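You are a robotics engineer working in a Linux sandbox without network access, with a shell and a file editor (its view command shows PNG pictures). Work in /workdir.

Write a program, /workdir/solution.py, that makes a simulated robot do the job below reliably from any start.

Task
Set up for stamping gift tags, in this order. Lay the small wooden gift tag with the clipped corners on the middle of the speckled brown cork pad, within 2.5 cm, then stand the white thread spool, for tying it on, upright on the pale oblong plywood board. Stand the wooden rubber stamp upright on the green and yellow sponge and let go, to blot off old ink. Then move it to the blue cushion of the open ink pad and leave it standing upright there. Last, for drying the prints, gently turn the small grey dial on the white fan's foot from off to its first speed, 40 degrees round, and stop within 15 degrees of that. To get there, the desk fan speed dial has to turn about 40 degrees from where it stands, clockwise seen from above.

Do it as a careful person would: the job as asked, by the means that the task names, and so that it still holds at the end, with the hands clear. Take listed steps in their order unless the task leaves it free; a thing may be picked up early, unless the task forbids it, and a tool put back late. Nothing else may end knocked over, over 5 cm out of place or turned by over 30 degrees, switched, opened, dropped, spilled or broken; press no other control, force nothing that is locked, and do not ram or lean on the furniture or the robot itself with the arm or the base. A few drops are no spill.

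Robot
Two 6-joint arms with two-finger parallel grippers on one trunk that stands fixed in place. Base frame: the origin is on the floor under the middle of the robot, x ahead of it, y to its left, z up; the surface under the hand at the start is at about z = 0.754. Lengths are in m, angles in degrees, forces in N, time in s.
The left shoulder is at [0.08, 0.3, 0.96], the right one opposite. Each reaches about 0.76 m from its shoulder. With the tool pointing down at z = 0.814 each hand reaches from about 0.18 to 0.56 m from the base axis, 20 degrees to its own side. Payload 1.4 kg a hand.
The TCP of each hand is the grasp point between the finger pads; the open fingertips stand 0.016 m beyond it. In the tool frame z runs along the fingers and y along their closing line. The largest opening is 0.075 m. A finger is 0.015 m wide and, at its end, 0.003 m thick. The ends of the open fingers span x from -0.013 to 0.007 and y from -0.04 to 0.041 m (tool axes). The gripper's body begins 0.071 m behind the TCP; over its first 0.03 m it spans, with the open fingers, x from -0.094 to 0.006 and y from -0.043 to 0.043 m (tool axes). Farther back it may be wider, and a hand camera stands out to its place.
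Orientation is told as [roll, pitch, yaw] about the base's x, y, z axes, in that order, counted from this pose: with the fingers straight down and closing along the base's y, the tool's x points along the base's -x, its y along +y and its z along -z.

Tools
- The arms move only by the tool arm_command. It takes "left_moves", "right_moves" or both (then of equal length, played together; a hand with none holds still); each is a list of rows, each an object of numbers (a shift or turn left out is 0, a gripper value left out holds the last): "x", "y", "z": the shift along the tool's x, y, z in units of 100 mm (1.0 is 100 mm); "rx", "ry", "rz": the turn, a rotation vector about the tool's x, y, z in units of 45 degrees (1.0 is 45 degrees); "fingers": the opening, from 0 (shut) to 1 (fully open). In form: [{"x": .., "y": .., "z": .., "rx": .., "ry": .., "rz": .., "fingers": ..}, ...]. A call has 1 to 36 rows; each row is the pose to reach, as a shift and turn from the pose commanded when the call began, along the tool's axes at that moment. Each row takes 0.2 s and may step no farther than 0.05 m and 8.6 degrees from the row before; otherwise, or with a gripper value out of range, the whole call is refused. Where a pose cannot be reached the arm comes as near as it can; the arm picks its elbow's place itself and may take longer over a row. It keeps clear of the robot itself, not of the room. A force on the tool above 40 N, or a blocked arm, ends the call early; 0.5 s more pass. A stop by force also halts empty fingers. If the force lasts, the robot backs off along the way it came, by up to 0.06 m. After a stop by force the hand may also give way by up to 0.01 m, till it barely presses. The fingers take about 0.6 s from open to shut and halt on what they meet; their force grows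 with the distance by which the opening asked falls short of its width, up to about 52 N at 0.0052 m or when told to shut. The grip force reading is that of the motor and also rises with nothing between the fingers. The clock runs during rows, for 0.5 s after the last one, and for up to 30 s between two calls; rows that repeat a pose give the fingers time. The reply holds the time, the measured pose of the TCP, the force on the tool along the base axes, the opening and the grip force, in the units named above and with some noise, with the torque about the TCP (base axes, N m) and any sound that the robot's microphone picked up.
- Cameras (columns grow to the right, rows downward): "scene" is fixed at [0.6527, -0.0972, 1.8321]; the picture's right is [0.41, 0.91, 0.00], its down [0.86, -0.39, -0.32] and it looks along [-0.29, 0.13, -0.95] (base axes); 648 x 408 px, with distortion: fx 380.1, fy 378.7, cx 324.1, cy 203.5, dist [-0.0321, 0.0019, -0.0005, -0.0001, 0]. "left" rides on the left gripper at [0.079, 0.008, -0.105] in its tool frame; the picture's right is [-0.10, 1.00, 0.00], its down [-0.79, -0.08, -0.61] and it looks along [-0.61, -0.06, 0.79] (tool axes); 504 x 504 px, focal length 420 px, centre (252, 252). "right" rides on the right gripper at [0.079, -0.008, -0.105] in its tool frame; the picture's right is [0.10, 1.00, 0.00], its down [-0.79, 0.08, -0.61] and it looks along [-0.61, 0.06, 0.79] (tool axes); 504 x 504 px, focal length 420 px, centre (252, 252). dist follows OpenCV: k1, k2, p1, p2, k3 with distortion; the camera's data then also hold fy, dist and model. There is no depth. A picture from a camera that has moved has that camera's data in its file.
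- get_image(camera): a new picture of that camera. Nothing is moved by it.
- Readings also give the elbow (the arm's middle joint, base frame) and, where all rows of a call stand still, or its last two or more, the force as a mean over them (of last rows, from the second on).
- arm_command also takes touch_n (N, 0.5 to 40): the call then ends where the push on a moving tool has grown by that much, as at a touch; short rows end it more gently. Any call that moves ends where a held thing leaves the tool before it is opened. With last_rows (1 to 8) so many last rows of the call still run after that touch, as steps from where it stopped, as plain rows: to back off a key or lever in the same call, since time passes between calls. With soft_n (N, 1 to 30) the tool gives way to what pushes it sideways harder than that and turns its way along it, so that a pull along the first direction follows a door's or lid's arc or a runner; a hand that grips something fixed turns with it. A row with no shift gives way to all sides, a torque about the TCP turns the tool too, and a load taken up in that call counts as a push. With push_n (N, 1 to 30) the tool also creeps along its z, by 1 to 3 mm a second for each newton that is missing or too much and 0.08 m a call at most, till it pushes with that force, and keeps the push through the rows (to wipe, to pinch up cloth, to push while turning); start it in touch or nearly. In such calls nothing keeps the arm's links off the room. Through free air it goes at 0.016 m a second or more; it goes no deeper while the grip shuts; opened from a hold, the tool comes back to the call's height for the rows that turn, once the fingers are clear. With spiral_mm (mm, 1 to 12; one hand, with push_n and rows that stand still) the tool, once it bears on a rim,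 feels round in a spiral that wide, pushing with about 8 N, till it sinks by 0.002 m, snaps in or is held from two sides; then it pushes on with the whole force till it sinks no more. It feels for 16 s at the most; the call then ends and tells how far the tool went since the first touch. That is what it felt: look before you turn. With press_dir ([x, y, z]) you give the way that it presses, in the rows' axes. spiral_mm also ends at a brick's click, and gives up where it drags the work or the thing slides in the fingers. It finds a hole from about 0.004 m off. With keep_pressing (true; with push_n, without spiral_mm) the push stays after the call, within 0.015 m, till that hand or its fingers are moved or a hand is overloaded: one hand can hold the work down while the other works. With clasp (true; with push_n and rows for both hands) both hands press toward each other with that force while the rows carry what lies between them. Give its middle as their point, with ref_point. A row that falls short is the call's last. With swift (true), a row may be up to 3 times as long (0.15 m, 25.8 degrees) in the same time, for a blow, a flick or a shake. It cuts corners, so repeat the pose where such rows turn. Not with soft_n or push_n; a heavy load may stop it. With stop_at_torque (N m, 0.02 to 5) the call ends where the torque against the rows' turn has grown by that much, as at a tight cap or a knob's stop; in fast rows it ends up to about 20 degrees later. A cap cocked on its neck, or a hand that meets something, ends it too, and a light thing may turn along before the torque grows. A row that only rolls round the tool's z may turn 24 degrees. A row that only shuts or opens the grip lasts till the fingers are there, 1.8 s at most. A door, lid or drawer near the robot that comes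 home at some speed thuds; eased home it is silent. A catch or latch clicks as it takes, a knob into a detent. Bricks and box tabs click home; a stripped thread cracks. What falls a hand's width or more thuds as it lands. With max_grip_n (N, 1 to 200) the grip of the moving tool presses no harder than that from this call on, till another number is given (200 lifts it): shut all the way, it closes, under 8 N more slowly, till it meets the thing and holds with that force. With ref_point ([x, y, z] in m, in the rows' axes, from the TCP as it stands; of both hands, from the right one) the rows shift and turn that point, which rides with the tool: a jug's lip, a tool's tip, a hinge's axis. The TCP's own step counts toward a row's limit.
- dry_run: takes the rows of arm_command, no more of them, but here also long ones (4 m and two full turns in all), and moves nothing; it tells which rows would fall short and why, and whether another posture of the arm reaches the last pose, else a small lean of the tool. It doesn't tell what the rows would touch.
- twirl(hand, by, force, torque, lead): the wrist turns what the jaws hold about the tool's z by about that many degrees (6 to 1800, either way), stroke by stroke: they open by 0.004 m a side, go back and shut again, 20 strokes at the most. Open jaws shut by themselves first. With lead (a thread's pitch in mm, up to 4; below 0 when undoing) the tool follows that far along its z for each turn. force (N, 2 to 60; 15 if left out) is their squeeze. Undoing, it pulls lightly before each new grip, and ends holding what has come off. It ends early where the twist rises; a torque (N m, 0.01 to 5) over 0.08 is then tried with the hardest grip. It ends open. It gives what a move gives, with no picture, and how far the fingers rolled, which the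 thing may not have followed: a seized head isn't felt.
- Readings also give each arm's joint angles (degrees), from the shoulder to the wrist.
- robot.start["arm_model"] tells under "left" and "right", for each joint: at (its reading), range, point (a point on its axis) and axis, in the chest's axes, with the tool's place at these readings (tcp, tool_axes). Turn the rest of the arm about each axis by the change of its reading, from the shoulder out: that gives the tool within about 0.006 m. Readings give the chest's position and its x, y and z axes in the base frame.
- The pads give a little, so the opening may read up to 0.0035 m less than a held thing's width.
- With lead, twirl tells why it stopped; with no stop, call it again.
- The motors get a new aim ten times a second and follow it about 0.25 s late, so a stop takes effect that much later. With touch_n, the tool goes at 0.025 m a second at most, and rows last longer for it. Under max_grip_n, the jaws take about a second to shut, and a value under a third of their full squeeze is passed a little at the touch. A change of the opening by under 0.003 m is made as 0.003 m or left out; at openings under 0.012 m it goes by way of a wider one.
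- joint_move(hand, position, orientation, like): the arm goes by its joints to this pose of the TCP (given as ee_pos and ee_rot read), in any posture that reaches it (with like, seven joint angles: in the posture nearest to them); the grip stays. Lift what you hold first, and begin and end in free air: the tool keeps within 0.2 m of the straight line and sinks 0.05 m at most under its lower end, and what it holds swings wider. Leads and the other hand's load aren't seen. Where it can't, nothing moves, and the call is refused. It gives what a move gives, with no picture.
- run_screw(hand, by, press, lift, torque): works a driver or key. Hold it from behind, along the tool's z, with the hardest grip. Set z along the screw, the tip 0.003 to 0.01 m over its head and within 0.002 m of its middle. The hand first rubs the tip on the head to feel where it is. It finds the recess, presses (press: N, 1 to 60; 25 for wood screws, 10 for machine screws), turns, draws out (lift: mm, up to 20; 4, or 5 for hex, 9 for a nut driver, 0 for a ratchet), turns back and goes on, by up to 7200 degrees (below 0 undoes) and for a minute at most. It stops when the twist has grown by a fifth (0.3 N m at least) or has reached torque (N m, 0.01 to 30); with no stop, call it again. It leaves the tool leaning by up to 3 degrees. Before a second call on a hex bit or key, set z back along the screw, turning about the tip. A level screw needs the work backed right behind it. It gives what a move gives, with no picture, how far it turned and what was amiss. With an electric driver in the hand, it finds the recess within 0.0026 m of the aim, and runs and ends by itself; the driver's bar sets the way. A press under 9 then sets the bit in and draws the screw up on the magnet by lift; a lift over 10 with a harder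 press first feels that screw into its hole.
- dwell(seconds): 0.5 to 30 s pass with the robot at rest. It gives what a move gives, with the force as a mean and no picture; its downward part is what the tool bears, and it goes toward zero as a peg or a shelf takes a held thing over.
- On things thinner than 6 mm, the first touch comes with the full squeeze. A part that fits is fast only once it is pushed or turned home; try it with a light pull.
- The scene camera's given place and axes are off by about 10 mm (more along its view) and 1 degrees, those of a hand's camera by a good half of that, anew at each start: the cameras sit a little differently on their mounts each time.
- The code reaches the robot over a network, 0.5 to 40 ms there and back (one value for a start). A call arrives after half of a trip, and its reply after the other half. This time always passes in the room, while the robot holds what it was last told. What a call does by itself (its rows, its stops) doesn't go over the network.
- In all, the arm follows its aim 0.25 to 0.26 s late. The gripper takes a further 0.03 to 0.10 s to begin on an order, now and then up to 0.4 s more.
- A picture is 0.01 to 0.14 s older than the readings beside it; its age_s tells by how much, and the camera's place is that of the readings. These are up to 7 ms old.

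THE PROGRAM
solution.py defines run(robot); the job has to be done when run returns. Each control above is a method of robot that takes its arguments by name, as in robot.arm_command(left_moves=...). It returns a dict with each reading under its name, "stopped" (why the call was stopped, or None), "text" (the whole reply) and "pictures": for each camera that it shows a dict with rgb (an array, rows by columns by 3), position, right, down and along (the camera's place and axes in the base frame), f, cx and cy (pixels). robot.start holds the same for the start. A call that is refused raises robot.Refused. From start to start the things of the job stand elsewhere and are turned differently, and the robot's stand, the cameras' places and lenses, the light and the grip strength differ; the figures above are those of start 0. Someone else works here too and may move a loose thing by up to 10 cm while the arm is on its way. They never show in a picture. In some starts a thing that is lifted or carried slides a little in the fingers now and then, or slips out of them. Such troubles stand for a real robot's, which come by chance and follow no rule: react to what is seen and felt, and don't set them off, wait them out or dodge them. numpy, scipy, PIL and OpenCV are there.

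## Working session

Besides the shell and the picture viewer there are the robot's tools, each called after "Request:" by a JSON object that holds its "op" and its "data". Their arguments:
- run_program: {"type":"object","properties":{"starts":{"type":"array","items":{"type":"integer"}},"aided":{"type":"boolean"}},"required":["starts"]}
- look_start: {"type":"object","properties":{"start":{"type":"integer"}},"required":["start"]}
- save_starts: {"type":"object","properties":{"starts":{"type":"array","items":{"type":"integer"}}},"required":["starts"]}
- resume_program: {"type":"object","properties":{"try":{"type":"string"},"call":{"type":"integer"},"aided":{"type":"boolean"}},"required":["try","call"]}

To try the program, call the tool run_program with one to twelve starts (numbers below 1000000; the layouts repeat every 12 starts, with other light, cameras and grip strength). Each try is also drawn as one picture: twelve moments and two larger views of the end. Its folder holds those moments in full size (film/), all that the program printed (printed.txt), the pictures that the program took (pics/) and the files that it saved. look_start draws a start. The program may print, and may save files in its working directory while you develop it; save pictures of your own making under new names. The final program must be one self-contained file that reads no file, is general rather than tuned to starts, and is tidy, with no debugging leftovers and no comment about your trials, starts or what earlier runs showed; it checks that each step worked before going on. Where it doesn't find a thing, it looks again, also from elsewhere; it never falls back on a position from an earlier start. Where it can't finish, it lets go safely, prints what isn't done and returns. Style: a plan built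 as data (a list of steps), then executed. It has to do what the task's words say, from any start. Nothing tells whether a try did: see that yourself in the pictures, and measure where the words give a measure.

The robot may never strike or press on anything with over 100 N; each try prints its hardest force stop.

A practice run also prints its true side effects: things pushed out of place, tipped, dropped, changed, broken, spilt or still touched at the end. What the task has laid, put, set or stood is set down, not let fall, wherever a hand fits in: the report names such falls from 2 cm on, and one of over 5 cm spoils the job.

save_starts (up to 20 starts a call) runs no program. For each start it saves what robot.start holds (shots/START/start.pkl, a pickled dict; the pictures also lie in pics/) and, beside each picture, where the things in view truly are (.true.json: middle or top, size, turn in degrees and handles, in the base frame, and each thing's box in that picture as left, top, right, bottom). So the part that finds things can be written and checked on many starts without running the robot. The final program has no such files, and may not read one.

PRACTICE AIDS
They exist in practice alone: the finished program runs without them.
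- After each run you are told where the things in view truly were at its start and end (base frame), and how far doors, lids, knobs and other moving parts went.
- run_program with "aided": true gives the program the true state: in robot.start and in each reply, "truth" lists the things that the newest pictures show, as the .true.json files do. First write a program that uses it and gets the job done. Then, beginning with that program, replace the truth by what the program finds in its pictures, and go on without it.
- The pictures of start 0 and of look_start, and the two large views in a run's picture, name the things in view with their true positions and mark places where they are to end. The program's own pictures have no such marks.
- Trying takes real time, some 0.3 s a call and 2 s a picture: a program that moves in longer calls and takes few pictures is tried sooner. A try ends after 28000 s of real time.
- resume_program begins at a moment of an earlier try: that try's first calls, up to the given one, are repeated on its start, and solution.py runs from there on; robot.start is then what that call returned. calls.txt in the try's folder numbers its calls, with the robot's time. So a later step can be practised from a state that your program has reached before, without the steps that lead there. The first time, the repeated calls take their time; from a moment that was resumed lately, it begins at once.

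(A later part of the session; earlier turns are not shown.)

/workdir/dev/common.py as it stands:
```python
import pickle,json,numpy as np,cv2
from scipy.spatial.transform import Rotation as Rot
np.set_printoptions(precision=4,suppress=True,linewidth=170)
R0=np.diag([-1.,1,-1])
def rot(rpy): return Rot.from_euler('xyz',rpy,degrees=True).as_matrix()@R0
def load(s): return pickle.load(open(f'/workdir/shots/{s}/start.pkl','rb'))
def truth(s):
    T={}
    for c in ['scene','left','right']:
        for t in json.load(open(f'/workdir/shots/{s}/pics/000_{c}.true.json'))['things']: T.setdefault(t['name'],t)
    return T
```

```bash
cd /workdir && cat src/h_job.py dev/logger.py dev/core.py dev/ov.sh mk.sh
```

```text
# ---------------------------------------------------------------- the job

@dataclass(frozen=True)
class Carry:
    """Set a thing down, upright, on the middle of another."""
    thing: Thing
    onto: Thing
    within: float           # how far off the middle it may end
    overhang: float         # how far its foot may stick out over the edge

    def __str__(self):
        return f"put the {self.thing.name} on the {self.onto.name}"


@dataclass(frozen=True)
class Turn:
    """Turn the dial clockwise."""
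    degrees: float
    within: float

    def __str__(self):
        return f"turn the {DIAL.name} by {self.degrees} degrees"


PLAN = [Carry(TAG, CORK, within=0.015, overhang=0.04),
        Carry(SPOOL, BOARD, within=0.035, overhang=-0.005),
        Carry(STAMP, SPONGE, within=0.022, overhang=0.012),
        Carry(STAMP, INK, within=0.02, overhang=0.0),
        Turn(degrees=40, within=5)]


def grips(thing, lying):
    """Tool poses, in a thing's frame, at which the fingers can take it."""
    if thing is TAG:
        poses = np.array([aim([0, 0, 0], azimuth, tilt) for azimuth in (0, 180) for tilt in range(-20, 31, 10)])
        tips = apply(poses, np.array([[-.008, 0, .016], [.004, 0, .016]]))
        poses[:, :3, 3] = -np.c_[tips[..., :2].mean(axis=1), tips[..., 2].min(axis=1)]
        return poses
    return np.array([aim(thing.hold[0] * UP, azimuth, tilt) for azimuth in range(0, 360, 10)
                     for tilt in range(-90, 91, 5)]) @ frame([0.004, 0, -0.007 * lying])


def overhang(thing, onto, poses):
    """How far the thing's foot sticks out over a support's edge, at poses in the support's frame."""
    corners = apply(poses, slab(*thing.size[:2], 0))
    return (np.abs(corners[..., :2]) - np.array(onto.size[:2]) / 2).max(axis=(-1, -2))


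class Job:
    def __init__(self, robot):
        self.world = World(robot.start)
        self.space = Space(self.world)
        self.arms = {hand: Arm(robot, self.world, self.space, hand) for hand in HANDS}
        self.eyes = Eyes(robot, self.world, self.space, self.arms)
        self.dial_off = None

    def survey(self):
        self.eyes.overview()
        self.eyes.find(FOOT)

    # ---- carrying

    def holds(self, step):
        """Whether, by what was last seen, the thing stands where the step wants it."""
        if not {step.thing, step.onto} <= self.world.known:
            return False
        pose = inv(self.world.pose(step.onto)) @ self.world.pose(step.thing)
        log("holds", str(step), pose[:3, 3], pose[2, 2], overhang(step.thing, step.onto, pose))
        return (norm(pose[:2, 3]) < step.within and overhang(step.thing, step.onto, pose) < step.overhang
                and abs(pose[2, 3] - step.onto.size[2]) < 0.006 and pose[2, 2] > np.cos(10 * DEG))

    def goals(self, step):
        """Poses in which the step may leave its thing, and a cost for those that sit askew."""
        support = self.world.pose(step.onto)
        turns = np.array([turn("z", yaw) for yaw in range(0, 360, 10)])
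        out = overhang(step.thing, step.onto, turns)
        top = frame(support[:3, 3] + step.onto.size[2] * UP) @ turn("z", heading(support[:, 0]))
        fit = out < step.overhang - 0.007
        return top @ turns[fit], 20 * (out[fit] - out.min()) * bool(step.thing.stances[0].period)

    def rests(self, thing, near):
        """Poses on clear spots of the table at which a thing can be put by, and their costs."""
        spots = np.array([[x, y, self.world.table] for x in np.arange(0.25, 0.56, 0.02) for y in np.arange(-0.3, 0.41, 0.02)])
        probes = spots[:, None] + lathe((0, 0.012), (0.03, 0.012), (thing.size[0] / 2 + 0.02, 0.012))[::4]
        room = np.minimum(self.space.from_solids(probes, [thing]), self.space.from_clutter(probes) / 2).min(axis=1)
        costs, poses = norm(spots - near, axis=1) + 200 * np.maximum(0, 0.01 - room), []
        for _ in range(5):
            spot, cost = spots[costs.argmin()], costs.min()
            poses += [(frame(spot) @ turn("z", yaw) @ frame(stance.height * UP) @ turn("x", stance.lean), cost)
                      for stance in thing.stances[:2] for yaw in range(0, 360, 20)]
            costs[norm(spots - spot, axis=1) < 0.09] = np.inf
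        return np.array([pose for pose, _ in poses]), np.array([cost for _, cost in poses])

    def ways(self, thing, starts, goals, costs):
        """For each pose in `starts`, the best way to take the thing to one of the goals: (cost, arm, grip, goal)."""
        best = [(np.inf, None, None, None)] * len(starts)
        holds = grips(thing, lying=np.any(starts[:, 2, 2] < 0.8))
        for arm in self.arms.values():
            here = arm.effort(starts[:, None] @ holds, [thing])
            usable = np.isfinite(here).any(axis=0)
            if usable.any():
                there = arm.effort(goals[:, None] @ holds[usable], [thing]) + costs[:, None]
                totals = here[:, usable] + there.min(axis=0)
                for index, choice in enumerate(totals.argmin(axis=1)):
                    if totals[index, choice] < best[index][0]:
                        best[index] = totals[index, choice], arm, holds[usable][choice], goals[there[:, choice].argmin()]
        return best

    def choose(self, step):
        """The arm, grip and goal for a step, and whether that goal is just a halt to take the thing anew."""
        thing, start = step.thing, self.world.pose(step.thing)[None]
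        goals, costs = self.goals(step)
        for later in PLAN[PLAN.index(step) + 1:]:
            if isinstance(later, Carry) and later.thing is thing and later.onto in self.world.known:
                costs = costs + np.minimum([way[0] for way in self.ways(thing, goals, *self.goals(later))], 10)
        direct = self.ways(thing, start, goals, costs)[0]
        log("choose", direct)
        if np.isfinite(direct[0]):
            return *direct[1:], False
        rests, rest_costs = self.rests(thing, start[0, :3, 3])
        halted = self.ways(thing, start, rests, rest_costs + [way[0] for way in self.ways(thing, rests, goals, costs)])[0]
        log("halted", halted)
        if not np.isfinite(halted[0]):
            raise Setback(f"no hand can take the {thing.name} to the {step.onto.name}")
        return *halted[1:], True

    def close_in(self, arm, thing, work):
        """Hovers over the pose `work()` till a last look leaves it where it is, and gives that pose."""
        for _ in range(4):
            pose = work()
            arm.travel(raised(pose, HOVER), 0.003)
            self.eyes.snap(arm.hand, [thing])
            if thing not in self.world.known and arm.held:
                self.eyes.snap("scene", [thing], *WORKPLACE)
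            if thing not in self.world.known:
                break
            if norm((work() - pose)[:3, 3]) < 0.012 and angle_between(work(), pose) < 12:
                return work()
        raise Setback(f"the {thing.name} has been moved")

    def take(self, arm, thing, grip):
        first = self.world.pose(thing) @ grip

        def work():
            spins = np.array([turn("z", spin) for spin in range(0, 360, 180 if thing is TAG else 2)])
            poses = self.world.pose(thing) @ spins @ grip
            pose = poses[angle_between(poses, first).argmin()]
            if not np.isfinite(arm.effort(pose, [thing])):
                raise Setback(f"the {thing.name} now calls for another grip")
            return pose

        pose = self.close_in(arm, thing, work)
        if thing is TAG:
            arm.touch_down(pose)
        else:
            arm.settle(pose, 0.002)
        log("take", arm, pose)
        if arm.miss(pose) < 0.008:
            arm.fingers(0, thing.hold[2])
        if not -0.007 < arm.gap - thing.hold[1] < 0.003:
            arm.shunned.append(pose)
            raise Setback(f"the fingers didn't close on the {thing.name}")
        grip = inv(self.world.pose(thing)) @ arm.pose
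        arm.held, arm.grip = thing, grip @ frame([0, apply(inv(grip), thing.hold[0] * UP)[1], 0])
        self.world.known.remove(thing)
        arm.line(raised(arm.pose, HOVER), 0.012)

    def put(self, arm, goal):
        """Sets the held thing down at a pose, lets go and rises."""
        thing = arm.held
        arm.touch_down(goal @ arm.grip)
        log("put", arm, goal @ arm.grip)
        self.world.expect(thing, goal)
        arm.held = None
        arm.fingers(OPENING)
        arm.line(raised(arm.pose, HOVER + 0.01), 0.012)

    def best_goal(self, arm, goals, costs):
        costs = costs + arm.effort(goals @ arm.grip)
        if not np.isfinite(costs.min()):
            raise Setback(f"the {arm.held.name} can't be set down as it is held")
        return goals[costs.argmin()]

    def carry(self, step):
        thing, onto, world = step.thing, step.onto, self.world
        self.eyes.find(onto)
        self.eyes.find(thing)
        arm, grip, goal, halt = self.choose(step)
        if not halt:
            self.eyes.inspect(arm, onto, goal @ grip)
        self.eyes.inspect(arm, thing, world.pose(thing) @ grip)
        if self.holds(step):
            return True
        arm, grip, goal, halt = self.choose(step)
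        self.eyes.use(arm)
        self.take(arm, thing, grip)
        if halt:
            arm.travel(raised(goal @ arm.grip, HOVER), 0.003)
        else:
            def work():
                goals, costs = self.goals(step)
                return self.best_goal(arm, goals, costs + 0.01 * angle_between(goals, goal)) @ arm.grip

            self.eyes.glance(arm, onto, raised(work(), HOVER))
            if onto not in world.known:
                self.eyes.snap("scene", [onto], *WORKPLACE)
            if onto not in world.known:
                raise Setback(f"the {onto.name} has been moved")
            goal = self.close_in(arm, onto, work) @ inv(arm.grip)
        self.put(arm, goal)
        self.eyes.inspect(arm, thing, arm.pose)
        return self.holds(step)

    # ---- turning the dial

    def dial_grip(self, azimuth, tilt):
        return aim(self.world.pose(DIAL)[:3, 3] + DIAL.hold[0] * UP, azimuth, tilt) @ frame([0.001, 0, -0.01])

    def stroke(self, arm, degrees):
        """The safest swing of so many degrees clockwise round the dial, as (cost, azimuths, tilt)."""
        azimuths, balls = np.arange(-90, 91, 2), hand_balls(DIAL.hold[1] + 0.01, tips=False)
        span, options = max(1, round(abs(degrees) / 2)), []
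        for tilt in range(50, 69, 2):
            poses = np.array([self.dial_grip(azimuth, tilt) for azimuth in azimuths])
            risks = np.where(arm.solve(poses)[1] > 4, self.space.risk(poses, balls), np.inf)
            swings = np.lib.stride_tricks.sliding_window_view(risks, span + 1)
            costs = swings.max(axis=1) + swings.mean(axis=1)
            middle = azimuths[costs.argmin()] + span
            options.append((costs.min(), list(np.linspace(middle + degrees / 2, middle - degrees / 2, 4)), tilt))
        return min(options)

    def turned(self):
        yaw = self.world.belief[DIAL][3] / DEG
        return wrapped(self.dial_off - yaw - 45, 180) + 45

    def turn_dial(self, step):
        world = self.world
        self.eyes.find(FOOT)
        arm = min(self.arms.values(), key=lambda arm: norm(world.place(FOOT) - arm.chain.base))
        self.eyes.inspect(arm, FOOT)
        if DIAL not in world.known:
            self.eyes.snap(arm.hand, [DIAL], world.place(FOOT), FOOT.size[0] / 2)
        if DIAL not in world.known:
            arm.shunned.append(arm.pose)
            raise Setback(f"the {DIAL.name} doesn't show")
        self.eyes.inspect(arm, DIAL, looks=2)
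        if self.dial_off is None:
            self.dial_off = world.belief[DIAL][3] / DEG
        missing = step.degrees - self.turned()
        log("dial", self.turned())
        if abs(missing) < step.within:
            return True
        degrees = missing / np.ceil(abs(missing) / 23)
        cost, azimuths, tilt = self.stroke(arm, degrees)
        log("stroke", cost, azimuths, tilt)
        if not np.isfinite(cost):
            raise Setback(f"the {DIAL.name} is out of reach")
        pose, back = self.dial_grip(azimuths[0], tilt), frame([0, 0, -0.04])
        arm.fingers(DIAL.hold[1] + 0.02)
        arm.travel(pose @ back)
        arm.line(pose, 0.01)
        arm.settle(pose)
        log("at dial", arm, pose)
        if arm.miss(pose) < 0.005:
            arm.fingers(0, DIAL.hold[2])
        log("shut", arm, pose)
        if abs(arm.gap - DIAL.hold[1]) < 0.004:
            centre, start = frame(world.pose(DIAL)[:3, 3]), arm.pose
            for azimuth in azimuths[1:]:
                arm.line(centre @ turn("z", azimuth - azimuths[0]) @ inv(centre) @ start, 0.01)
                log("swing", arm, centre @ turn("z", azimuth - azimuths[0]) @ inv(centre) @ start)
                if arm.stopped or norm((arm.pose - start)[:3, 3]) > 0.012:
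                    break
            world.belief.mean[world.belief.slots[DIAL][3]] += wrapped(heading(arm.pose[:, 2]) - heading(start[:, 2])) * DEG
        world.belief.loosen(DIAL, [0.001, 0.001, 0, 10 * DEG, 0, 0, 0])
        world.belief.loosen(FOOT, [0.001, 0.001, 0, 0, 0, 0, 0])
        arm.fingers(DIAL.hold[1] + 0.025)
        arm.line(arm.pose @ back, 0.01)
        arm.line(arm.pose @ back)
        arm.fingers(OPENING)
        return False

    # ---- running the plan

    def let_go(self):
        """Leaves both hands empty and open, clear of what they were at."""
        for arm in self.arms.values():
            if arm.held:
                goal = self.best_goal(arm, *self.rests(arm.held, arm.pose[:3, 3]))
                arm.travel(raised(goal @ arm.grip, HOVER), 0.003)
                self.put(arm, goal)
            elif arm.gap < OPENING - 0.003:
                arm.fingers(OPENING)
                arm.line(raised(arm.pose, HOVER))

    def perform(self, step):
        """Works at a step till it is seen to be done; says whether it is."""
        for _ in range(8):
            try:
                self.let_go()
                if self.carry(step) if isinstance(step, Carry) else self.turn_dial(step):
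                    return True
            except Setback as setback:
                print(f"Trying again to {step}: {setback}.")
        return False


def run(robot):
    job = Job(robot)
    log("job", job)
    job.survey()
    for step in PLAN:
        print(step, job.perform(step))
    job.let_go()
    job.eyes.overview()


# ---- development logging
import pickle, time, traceback
np.set_printoptions(precision=4, suppress=True, linewidth=200)
_S = {"views": [], "n": 0}
_NAMES = {TAG:'plywood gift tag',CORK:'cork pad',BOARD:'plywood base board',SPOOL:'thread spool',SPONGE:'sponge',INK:'ink',STAMP:'rubber stamp',FOOT:'desk fan',DIAL:'desk fan speed dial'}
def _pose(p):
    z=p[:3,2]; tilt=np.degrees(np.arccos(np.clip(-z[2],-1,1))); az=heading(p[:3,1])-90
    tilt*=np.sign(z[0]*np.cos(az*DEG)+z[1]*np.sin(az*DEG)+1e-9)
    return f"({p[0,3]:.3f},{p[1,3]:.3f},{p[2,3]:.3f} az{wrapped(az):.0f} t{tilt:.0f})"
def log(kind, *a):
    if kind == "job": _S["job"] = a[0]; return
    job = _S["job"]; w = job.world; head = f"[{_S['robot'].n} {time.process_time():.0f}s]"
    if kind == "snap":
        v, wanted = a; T = {t['name']: t for t in _S['robot'].truth or []}; out = ''
        for th in THINGS:
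            if th in v.seen:
                p = w.pose(th); t = T.get(_NAMES[th]); c = apply(p, np.array([0,0,th.size[2]/2]))
                out += f" {th.name.split()[-1]}{'*' if th in wanted else ''}{'(lying)' if p[2,2]<.8 else ''}"
                if t:
                    e = (c - t.get('centre', t.get('top'))) * 1000; out += f":{e[0]:.0f},{e[1]:.0f}"
                    if th is DIAL: out += f" a{-w.belief[th][3]/DEG:.0f}/{t['now']}"
            elif th in wanted: out += f" MISSED-{th.name.split()[-1]}{'' if th in w.known else '-gone'}"
        print(head, v.camera, _pose(job.arms[v.camera].pose) if v.camera != 'scene' else '', out)
        im = v.lens['rgb'][..., ::-1].copy()
        for th in w.known:
            pl = w.placed(v, th)
            if pl[2, 3] > 0.05 and v.shown(apply(pl, th.points)) > 0:
                for q in outline(v, th, pl)[1]: cv2.circle(im, tuple(np.int32(np.clip(q + .5, -1e4, 1e4))), 1 if v.camera!='scene' else 0, (255,255,0) if th in v.seen else (255,0,255), -1)
        cv2.drawContours(im, cv2.findContours(v.hidden, cv2.RETR_LIST, cv2.CHAIN_APPROX_NONE)[0], -1, (0,255,0))
        cv2.putText(im, str(_S['robot'].n), (5, 25), 0, .8, (255,255,255), 2)
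        cv2.imwrite(f"ov_{_S['robot'].n:03d}.jpg", im)
        arm = job.arms.get(v.camera)
        _S["views"].append(dict(n=_S['robot'].n, camera=v.camera, lens={k: x for k, x in v.lens.items() if k != 'rgb'}, posture=v.posture, reading=v.reading, gap=v.gap,
            wanted=[t.name for t in wanted], seen=[t.name for t in v.seen], truth=T, before=_S.get('before'), held=arm and arm.held and (arm.held.name, arm.grip)))
    elif kind in ("choose", "halted"):
        c, arm, grip, goal = a[0]
        print(head, kind, round(c, 2), *((arm.hand, 'put', _pose(goal @ grip)) if arm else ()))
    elif a and isinstance(a[0], Arm):
        arm, p = a
        print(head, kind, _pose(p), 'err', np.round((arm.pose - p)[:3, 3] * 1000, 1), f"{angle_between(arm.pose, p):.1f}deg f", arm.force, 'gap', arm.gap)
    else: print(head, kind, *a)
class _Robot:
    def __init__(s, r): s.r, s.start, s.Refused, s.n, s.truth = r, r.start, r.Refused, 0, None
    def __getattr__(s, name):
        def call(**k):
            reply = getattr(s.r, name)(**k); s.n += 1
            if name == 'get_image':
                s.truth = reply.get('truth'); w = _S['job'].world
                _S['before'] = (w.belief.mean.copy(), w.belief.cov.astype(np.float64), [t.name for t in w.known])
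                cv2.imwrite(f"raw_{s.n:03d}.png", reply['pictures'][k['camera']]['rgb'][..., ::-1])
            if reply.get('stopped'): print(f"[{s.n}] STOPPED", reply['stopped'])
            return reply
        return call
_run = run
def run(robot):
    _S["robot"] = _Robot(robot)
    try: _run(_S["robot"])
    finally:
        st = {k: v for k, v in robot.start.items() if k != 'pictures'}
        st['pictures'] = {c: {k: x for k, x in p.items() if k != 'rgb'} for c, p in robot.start['pictures'].items()}
        pickle.dump((st, _S["views"]), open("log.pkl", "wb"))
        import sys; sys.stdout.flush(); sys.stdout = sys.__stdout__
_run2 = run
def run(robot):
    import sys
    with open("trace.txt", "w") as f:
        sys.stdout = f
        try: _run2(robot)
        except Exception: traceback.print_exc(file=f); raise
        finally: sys.stdout = sys.__stdout__
    print(*[l for l in open("trace.txt") if not l.startswith(('[', ' '))], sep='')
from common import *
from mont import mont
import glob,time,sys
def log(*a): pass
for f in sorted(glob.glob('/workdir/src/[a-h]_*.py')): exec(compile(open(f).read(),f,'exec'))
NAMES={TAG:'plywood gift tag',CORK:'cork pad',BOARD:'plywood base board',SPOOL:'thread spool',SPONGE:'sponge',INK:'ink',STAMP:'rubber stamp',FOOT:'desk fan',DIAL:'desk fan speed dial'}
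BY={t.name:t for t in THINGS}
def tpose(T,th):
    t=T.get(NAMES[th])
    if t is None: return None
    c=t.get('centre',t.get('top')); yaw=t.get('yaw',0)
    if th is SPONGE:
        k=np.array(t['corners']); e=[k[1]-k[0],k[2]-k[1]]; yaw=heading(max(e,key=lambda v:norm(v[:2])))
    return np.array([c[0],c[1],yaw])
def mkview(w,cam,pic,st):
    if cam=='scene': v=View(cam,pic)
    else: v=View(cam,pic,np.radians(st[cam+'_joint angles'])[w.chains[cam].joints],read_pose(st,cam),st[cam+'_finger_gap'])
    w.admit(v); return v
def overlay(w,v,things,z=1):
    im=cv2.resize(v.lens['rgb'][...,::-1],None,fx=z,fy=z,interpolation=cv2.INTER_CUBIC)
    for th in things:
        pl=inv(w.eye(v))@w.pose(th)
        if pl[2,3]<0.05: continue
        for p in outline(v,th,pl)[1]: cv2.circle(im,tuple(np.int32(np.clip((p+.5)*z-.5,-1e4,1e4))),0 if z==1 else 1,(255,255,0),-1)
    cs,_=cv2.findContours(v.hidden,cv2.RETR_LIST,cv2.CHAIN_APPROX_NONE)
    cv2.drawContours(im,[np.int32(c*z) for c in cs],-1,(0,255,0))
    return im
class Fake:
    def __init__(s,st): s.start=st
    def get_image(s,camera): return {'pictures':{camera:s.lens}}
def rundir(r): return glob.glob(f'/workdir/runs/{r}*')[0]
def replay(r,upto=10**9,restore=True,each=None):
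    """Job as it was after the picture of call `upto`"""
    d=rundir(r); st,views=pickle.load(open(d+'/log.pkl','rb')); f=Fake(st); job=Job(f); w=job.world; v=None
    for e in views:
        if e['n']>upto: break
        f.lens=dict(e['lens'],rgb=cv2.imread(f"{d}/raw_{e['n']:03d}.png")[...,::-1])
        if restore: w.belief.mean,w.belief.cov=e['before'][0].copy(),e['before'][1].copy(); w.known={BY[n] for n in e['before'][2]}
        if e['camera']!='scene':
            a=job.arms[e['camera']]; a.posture,a.reading,a.gap=e['posture'],e['reading'],e['gap']
            a.held,a.grip=(BY[e['held'][0]],e['held'][1]) if e['held'] else (None,None)
        wanted=[BY[n] for n in e['wanted']]
        v=job.eyes.snap(e['camera'],wanted,*(WORKPLACE if any(t not in w.known for t in wanted) or e['camera']=='scene' else ()))
        if each: each(job,v,e)
    return job,v,e
def heightmap(job):
    sp=job.space; sp.carve(); occ=sp.field==0
    h=(occ*np.arange(1,occ.shape[2]+1)).max(2)
    im=cv2.applyColorMap(np.uint8(h*23),cv2.COLORMAP_JET); im[h==0]=0
    im=cv2.resize(im,None,fx=6,fy=6,interpolation=cv2.INTER_NEAREST)
    for t in job.world.known:
        p=(apply(job.world.pose(t),slab(*t.size[:2],0))-sp.CORNER)[:,[1,0]]/sp.CELL*6+3
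        cv2.polylines(im,[cv2.convexHull(np.int32(p))],True,(255,255,255))
    return im[:520,150:800]
#!/bin/sh
# ov.sh run cols scale n1 n2 ...
d=$(ls -d /workdir/runs/$1* | head -1); c=$2; s=$3; shift 3; f=""
for n in "$@"; do f="$f $d/ov_$(printf %03d $n).jpg"; done
python3 /workdir/dev/mont.py /workdir/v/a.png $c $s $f
#!/bin/sh
cd /workdir; cat src/[a-h]_*.py dev/logger.py > solution.py; python3 -c "import solution"
```

```bash
cd /workdir && ls runs && ls runs/010_start0 | head -80 && cat runs/010_start0/trace.txt | cut -c1-200
```

```text
002_start1
003_start1
003_start5
003_start7
004_start10
004_start2
004_start8
005_start5
008_start0
009_start0
010_start0
calls.txt
film
film.png
log.pkl
ov_003.jpg
ov_005.jpg
ov_009.jpg
ov_011.jpg
ov_014.jpg
ov_023.jpg
ov_026.jpg
ov_029.jpg
ov_039.jpg
ov_043.jpg
ov_046.jpg
ov_049.jpg
ov_054.jpg
ov_057.jpg
ov_062.jpg
ov_075.jpg
ov_079.jpg
ov_081.jpg
ov_083.jpg
ov_087.jpg
ov_090.jpg
ov_093.jpg
ov_106.jpg
ov_111.jpg
ov_115.jpg
ov_118.jpg
ov_122.jpg
ov_125.jpg
ov_130.jpg
ov_143.jpg
ov_147.jpg
ov_152.jpg
ov_153.jpg
ov_158.jpg
ov_161.jpg
ov_181.jpg
ov_184.jpg
ov_187.jpg
ov_205.jpg
ov_208.jpg
ov_211.jpg
ov_213.jpg
pics
printed.txt
raw_003.png
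raw_005.png
raw_009.png
raw_011.png
raw_014.png
raw_023.png
raw_026.png
raw_029.png
raw_039.png
raw_043.png
raw_046.png
raw_049.png
raw_054.png
raw_057.png
raw_062.png
raw_075.png
raw_079.png
raw_081.png
raw_083.png
raw_087.png
raw_090.png
raw_093.png
raw_106.png
raw_111.png
raw_115.png
raw_118.png
raw_122.png
raw_125.png
raw_130.png
raw_143.png
raw_147.png
raw_152.png
[3 6s] scene   tag*:15,-0 pad*:13,5 board*:20,6 spool*:11,2 sponge*:12,-5 cushion*:21,1 stamp*:8,-7
[5 6s] right (0.363,-0.190,0.977 az20 t10)  foot*:-6,49
[5 6s] choose 0.27 left put (0.420,0.276,0.794 az81 t0)
[9 6s] left (0.432,0.284,0.841 az76 t3)  pad*:11,5
[11 7s] left (0.458,0.165,0.839 az-90 t-0)  tag*:12,5
[11 7s] holds put the gift tag on the cork pad [-0.1133 -0.0545  0.0001] 0.9999999691162771 0.12220040178987175
[11 7s] choose 0.27 left put (0.418,0.281,0.793 az81 t0)
[14 7s] left (0.453,0.165,0.808 az-91 t0)  tag*:13,5
[17 7s] touch 10.9 5.0 [-2.2  0.5  0.9]
[18 7s] touch 5.9 3.6 [ 0.  -0.6  2.2]
[19 7s] touch 2.3 0.1 [ 0.6 -1.2  4.9]
[20 7s] touch 2.2 0.1 [ 2.2 -2.1  5.7]
[20 7s] take (0.455,0.165,0.775 az-91 t0) err [ 1.5 -1.5  2.1] 0.4deg f [ 2.2 -2.1  5.7] gap 0.075
[23 7s] left (0.447,0.167,0.790 az-91 t-2)  MISSED-pad
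[26 8s] left (0.420,0.281,0.834 az81 t1)  MISSED-pad
[29 8s] left (0.419,0.282,0.829 az81 t1)  MISSED-pad
[31 8s] touch 13.4 6.4 [-2.9 -0.2  0.8]
[32 8s] touch 7.0 2.7 [-2.6 -0.2  2.6]
[33 8s] touch 4.3 3.4 [-2.6 -0.7  2. ]
[34 8s] touch 1.0 0.3 [-2.9 -0.4  4.2]
[35 8s] touch 0.6 0.2 [-4.   0.   6.7]
[35 8s] put (0.419,0.282,0.795 az81 t1) err [0.2 0.2 0.4] 0.1deg f [-4.   0.   6.7] gap 0.059
[39 9s] left (0.422,0.282,0.859 az78 t0)  tag*:16,9 pad:15,10
[39 9s] holds put the gift tag on the cork pad [-0.0001 -0.0015  0.0187] 0.9999933526554043 0.005362114563381114
put the gift tag on the cork pad True
[39 9s] choose 1.1 left put (0.654,0.380,0.791 az24 t35)
[43 10s] left (0.617,0.312,0.831 az58 t40)  board*:17,11
[46 10s] left (0.282,0.241,0.843 az-111 t20)  spool*:10,1
[46 10s] holds put the thread spool on the plywood board [-0.2571  0.3208 -0.0004] 0.9999689158151595 0.292922703428143
[46 11s] choose 0.64 left put (0.650,0.383,0.789 az25 t30)
[49 11s] left (0.277,0.222,0.814 az-110 t30)  spool*:11,1
[51 12s] take (0.279,0.221,0.780 az-110 t31) err [-0.8  0.  -1.6] 0.2deg f [-0.2 -0.1  1.1] gap 0.075
[54 12s] left (0.273,0.222,0.810 az-110 t31)  MISSED-board
[57 12s] left (0.621,0.325,0.819 az25 t30)  board*:17,12
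[62 12s] left (0.651,0.385,0.819 az25 t30)  board*:18,13
[65 13s] touch 11.0 7.3 [6.3 1.6 0.8]
[66 13s] touch 3.7 5.4 [-1.3  0.6 -0.2]
[67 13s] touch -1.7 0.6 [0.4 0.8 1. ]
[68 13s] touch -2.4 -0.0 [ 3.4 -0.8  2.7]
[68 13s] put (0.653,0.385,0.787 az25 t30) err [ 2.2  0.7 -2.3] 0.7deg f [ 3.4 -0.8  2.7] gap 0.026
[75 13s] left (0.627,0.370,0.851 az28 t30)  spool*:19,10
[75 13s] holds put the thread spool on the plywood board [ 0.0029 -0.0028  0.0083] 0.9999209611625697 -0.023045781128965437
put the thread spool on the plywood board True
[75 15s] choose 3.2 right put (0.290,-0.116,0.853 az-23 t0)
[79 16s] right (0.309,-0.126,0.861 az-29 t1)  sponge*:9,-6 stamp:7,-7
[81 16s] right (0.279,-0.212,0.862 az33 t1)  sponge:10,-4 stamp*:8,-4
[81 16s] holds put the rubber stamp on the sponge [-0.0111  0.0905  0.0017] 0.9999524868355738 0.09237122323055816
[81 18s] choose 2.38 right put (0.286,-0.116,0.851 az-25 t0)
[83 18s] right (0.275,-0.212,0.855 az34 t0)  sponge:10,-4 stamp*:8,-3
[84 19s] take (0.273,-0.210,0.818 az35 t0) err [ 0.1  0.5 -0.1] 0.4deg f [ 0.7 -0.1  1.5] gap 0.075
[87 19s] right (0.269,-0.211,0.847 az35 t-1)  MISSED-sponge
[90 19s] right (0.314,-0.056,0.887 az-25 t1)  sponge*:8,-4
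[93 20s] right (0.282,-0.116,0.884 az-24 t0)  sponge*:8,-5
[96 20s] touch 11.7 4.4 [-0.6 -0.5  0.9]
[97 20s] touch 7.2 5.4 [-0.1 -0.7  1.3]
[98 20s] touch 1.8 2.0 [-0.4  0.5  2.2]
[99 20s] touch -0.2 1.0 [-0.8  0.1  4.5]
[100 20s] touch -1.2 1.7 [0.3 0.1 6.4]
[101 20s] touch -2.9 1.3 [ 0.  -0.5  8.8]
[102 20s] touch -4.2 1.3 [-1.8 -2.5 11. ]
[102 20s] put (0.282,-0.117,0.849 az-24 t0) err [-3.1 -1.4 -5.5] 0.8deg f [-1.8 -2.5 11. ] gap 0.0295
[106 20s] right (0.290,-0.118,0.899 az-22 t0)  stamp*:9,-5
[106 20s] holds put the rubber stamp on the sponge [0.0089 0.0143 0.0354] 0.9998220435811922 -0.0010919028777943568
put the rubber stamp on the sponge True
[106 21s] choose 2.28 left put (0.720,0.175,0.830 az17 t55)
[111 22s] left (0.630,0.233,0.858 az-31 t40)  cushion*:17,1
[115 22s] left (0.289,-0.104,0.895 az-114 t30)  stamp*:9,-3
[115 22s] holds put the rubber stamp on the ink cushion [-0.0727  0.5333  0.0335] 0.9999592580111216 0.538626430838714
[115 23s] choose 2.51 left put (0.720,0.172,0.830 az16 t55)
[118 23s] left (0.275,-0.126,0.884 az-111 t55)  stamp*:9,-3
[119 23s] take (0.277,-0.126,0.849 az-111 t54) err [-1.9 -0.1  0.3] 0.3deg f [0.1 0.1 2.3] gap 0.0748
[122 23s] left (0.271,-0.120,0.868 az-111 t53)  MISSED-cushion
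[125 24s] left (0.569,0.202,0.890 az16 t54)  cushion*:18,-1
[130 24s] left (0.719,0.171,0.852 az16 t54)  MISSED-cushion
[134 25s] touch 10.6 6.2 [-5.9  1.8  0.9]
[135 25s] touch 4.4 -2.9 [-2.7  0.4  1.4]
[136 25s] touch 7.2 5.8 [-1.2  0.4  1. ]
[137 25s] touch 1.4 0.1 [ 1.5 -0.5  1.2]
[138 25s] touch 1.3 0.5 [-11.    3.2   0.9]
[138 25s] put (0.720,0.172,0.825 az16 t55) err [ 2.6 -0.5  0.7] 1.1deg f [-11.    3.2   0.9] gap 0.0293
[143 25s] left (0.624,0.211,0.899 az-21 t40)  cushion:15,-1 stamp*:21,-4
[143 25s] holds put the rubber stamp on the ink cushion [-0.0021 -0.0051  0.0118] 0.9999637121419455 -0.00762506499640753
put the rubber stamp on the ink cushion True
[147 26s] right (0.618,-0.173,0.902 az-11 t30)  MISSED-foot
[152 26s] right (0.624,-0.248,0.894 az18 t29)  foot*:6,-30
[153 26s] right (0.624,-0.248,0.893 az18 t29)  foot:7,-29 dial*:19,-25 a-7/0.0
[158 27s] right (0.613,-0.174,0.893 az-22 t41)  dial*:10,-28 a-6/0.0
[161 28s] right (0.630,-0.228,0.868 az8 t39)  dial*:8,-27 a-6/0.0
[161 28s] dial 0.0
[161 28s] stroke 3.006884175783425 [np.float64(4.0), np.float64(-2.666666666666667), np.float64(-9.333333333333334), np.float64(-16.0)] 64
[170 29s] at dial (0.689,-0.216,0.808 az4 t64) err [-0.4 -0.1 -1.4] 0.3deg f [-4.2 -0.7  1.8] gap 0.051
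[171 29s] shut (0.689,-0.216,0.808 az4 t64) err [-0.5 -0.2 -2. ] 0.2deg f [-2.6 -0.6 -0.1] gap 0.0306
[172 29s] swing (0.688,-0.215,0.806 az-3 t64) err [0.1 1.2 1.1] 1.4deg f [-9.  -2.8  2.2] gap 0.0306
[173 29s] swing (0.689,-0.214,0.806 az-9 t64) err [ 1.9 -1.4  4.9] 0.6deg f [-10.   -2.3   3.1] gap 0.0306
[174 29s] swing (0.689,-0.213,0.806 az-16 t64) err [3.  1.1 4.9] 1.5deg f [-8.8 -2.2  2.3] gap 0.0306
[181 29s] right (0.617,-0.206,0.879 az-3 t41)  foot*:12,-31 dial:14,-28 a16/18.7
[184 30s] right (0.602,-0.231,0.888 az8 t40)  foot:12,-30 dial*:14,-28 a16/18.7
[187 30s] right (0.607,-0.175,0.890 az-23 t40)  foot:11,-30 dial*:13,-28 a16/18.7
[187 30s] dial 21.654376159423038
[187 31s] stroke 2.6391807818318425 [np.float64(4.172811920288481), np.float64(-1.9423960265705063), np.float64(-8.057603973429494), np.float64(-14.172811920288481)] 64
[194 31s] at dial (0.696,-0.212,0.808 az4 t64) err [-0.3  0.2 -1.9] 0.5deg f [-0.2  0.3  0.8] gap 0.051
[195 31s] shut (0.696,-0.212,0.808 az4 t64) err [ 1.   0.6 -0.2] 0.4deg f [-0.5  0.2  0.4] gap 0.031
[196 31s] swing (0.697,-0.210,0.808 az-2 t64) err [-0.3  0.1  0.3] 0.8deg f [-8.8 -2.2  0.6] gap 0.0308
[197 31s] swing (0.697,-0.209,0.808 az-8 t64) err [ 0.6 -0.7  2.5] 0.7deg f [-7.8 -1.6  2.5] gap 0.0308
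[198 31s] swing (0.697,-0.208,0.808 az-14 t64) err [ 0.5 -0.9  2.8] 0.5deg f [-14.4  -5.5   4.2] gap 0.0308
[205 31s] right (0.616,-0.178,0.876 az-13 t40)  foot*:11,-32 dial:13,-29 a35/38.2
[208 32s] right (0.605,-0.247,0.889 az18 t40)  foot:10,-31 dial*:13,-28 a35/38.2
[211 33s] right (0.607,-0.173,0.893 az-22 t40)  foot:10,-31 dial*:12,-28 a35/38.2
[211 33s] dial 40.95491030017706
turn the speed dial by 40 degrees True
[213 33s] scene   tag*:17,4 MISSED-pad board*:19,4 spool*:19,6 sponge*:11,-1 cushion*:16,2 stamp*:18,0
```

View /workdir/start0/pics/000_scene.png

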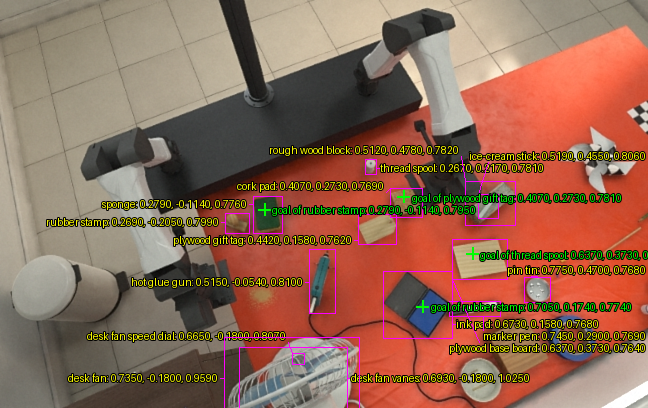

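```bash
cd /workdir && cat runs/010_start0/printed.txt; sh dev/ov.sh 010 4 0.7 5 147 152 158 161 181 184 211; cat dev/mont.py dev/common.py; ls shots | wc -l
```

```text
put the gift tag on the cork pad True
put the thread spool on the plywood board True
put the rubber stamp on the sponge True
put the rubber stamp on the ink cushion True
turn the speed dial by 40 degrees True

import sys,cv2,numpy as np
def mont(ims,out,cols=4,scale=1.0):
    ims=[cv2.imread(i) if isinstance(i,str) else i for i in ims]
    h=max(i.shape[0] for i in ims); w=max(i.shape[1] for i in ims)
    ims=[np.pad(i,((0,h-i.shape[0]),(0,w-i.shape[1]),(0,0))) for i in ims]
    cols=min(cols,len(ims))
    while len(ims)%cols: ims.append(np.zeros_like(ims[0]))
    m=np.vstack([np.hstack(ims[i:i+cols]) for i in range(0,len(ims),cols)])
    if scale!=1: m=cv2.resize(m,None,fx=scale,fy=scale,interpolation=cv2.INTER_AREA if scale<1 else cv2.INTER_CUBIC)
    cv2.imwrite(out,m)
if __name__=='__main__':
    mont(sys.argv[4:],sys.argv[1],int(sys.argv[2]),float(sys.argv[3]))
import pickle,json,numpy as np,cv2
from scipy.spatial.transform import Rotation as Rot
np.set_printoptions(precision=4,suppress=True,linewidth=170)
R0=np.diag([-1.,1,-1])
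def rot(rpy): return Rot.from_euler('xyz',rpy,degrees=True).as_matrix()@R0
def load(s): return pickle.load(open(f'/workdir/shots/{s}/start.pkl','rb'))
def truth(s):
    T={}
    for c in ['scene','left','right']:
        for t in json.load(open(f'/workdir/shots/{s}/pics/000_{c}.true.json'))['things']: T.setdefault(t['name'],t)
    return T
60
```

View /workdir/v/a.png

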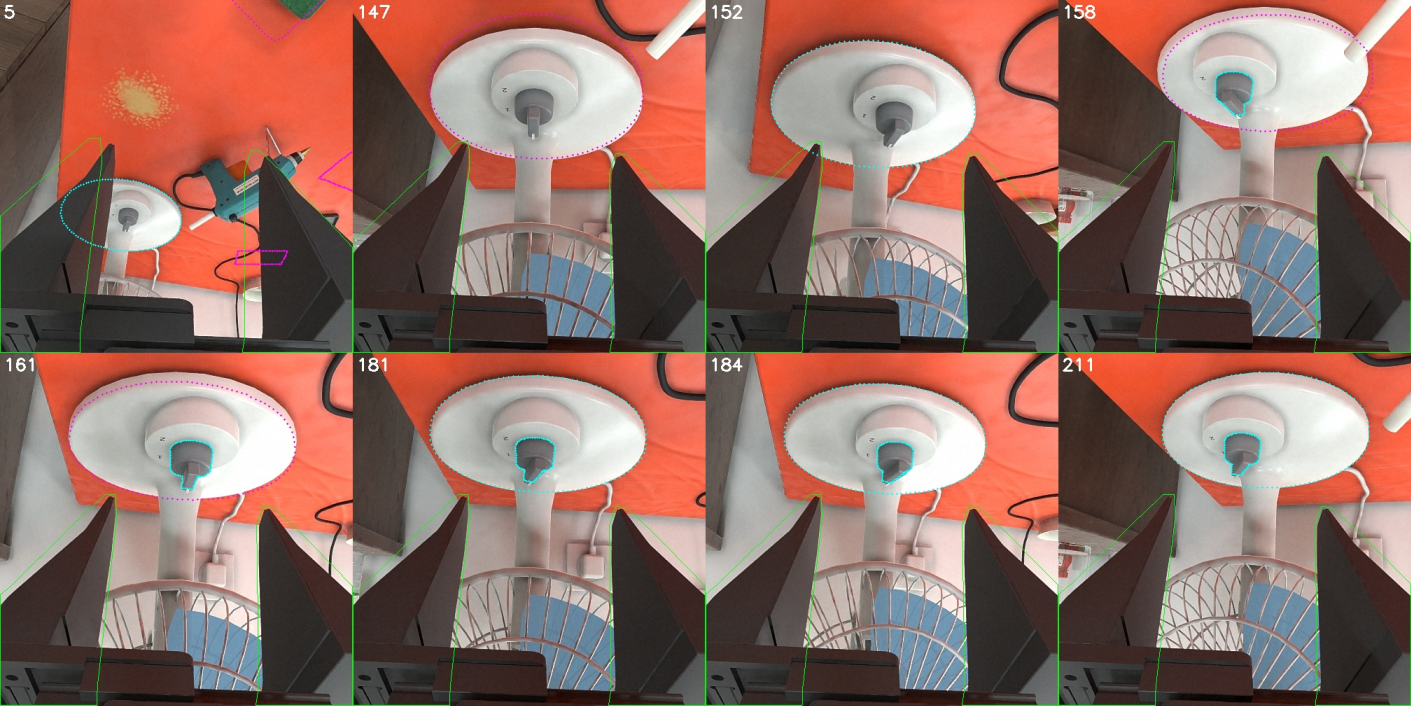

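View /workdir/runs/010_start0/film.png

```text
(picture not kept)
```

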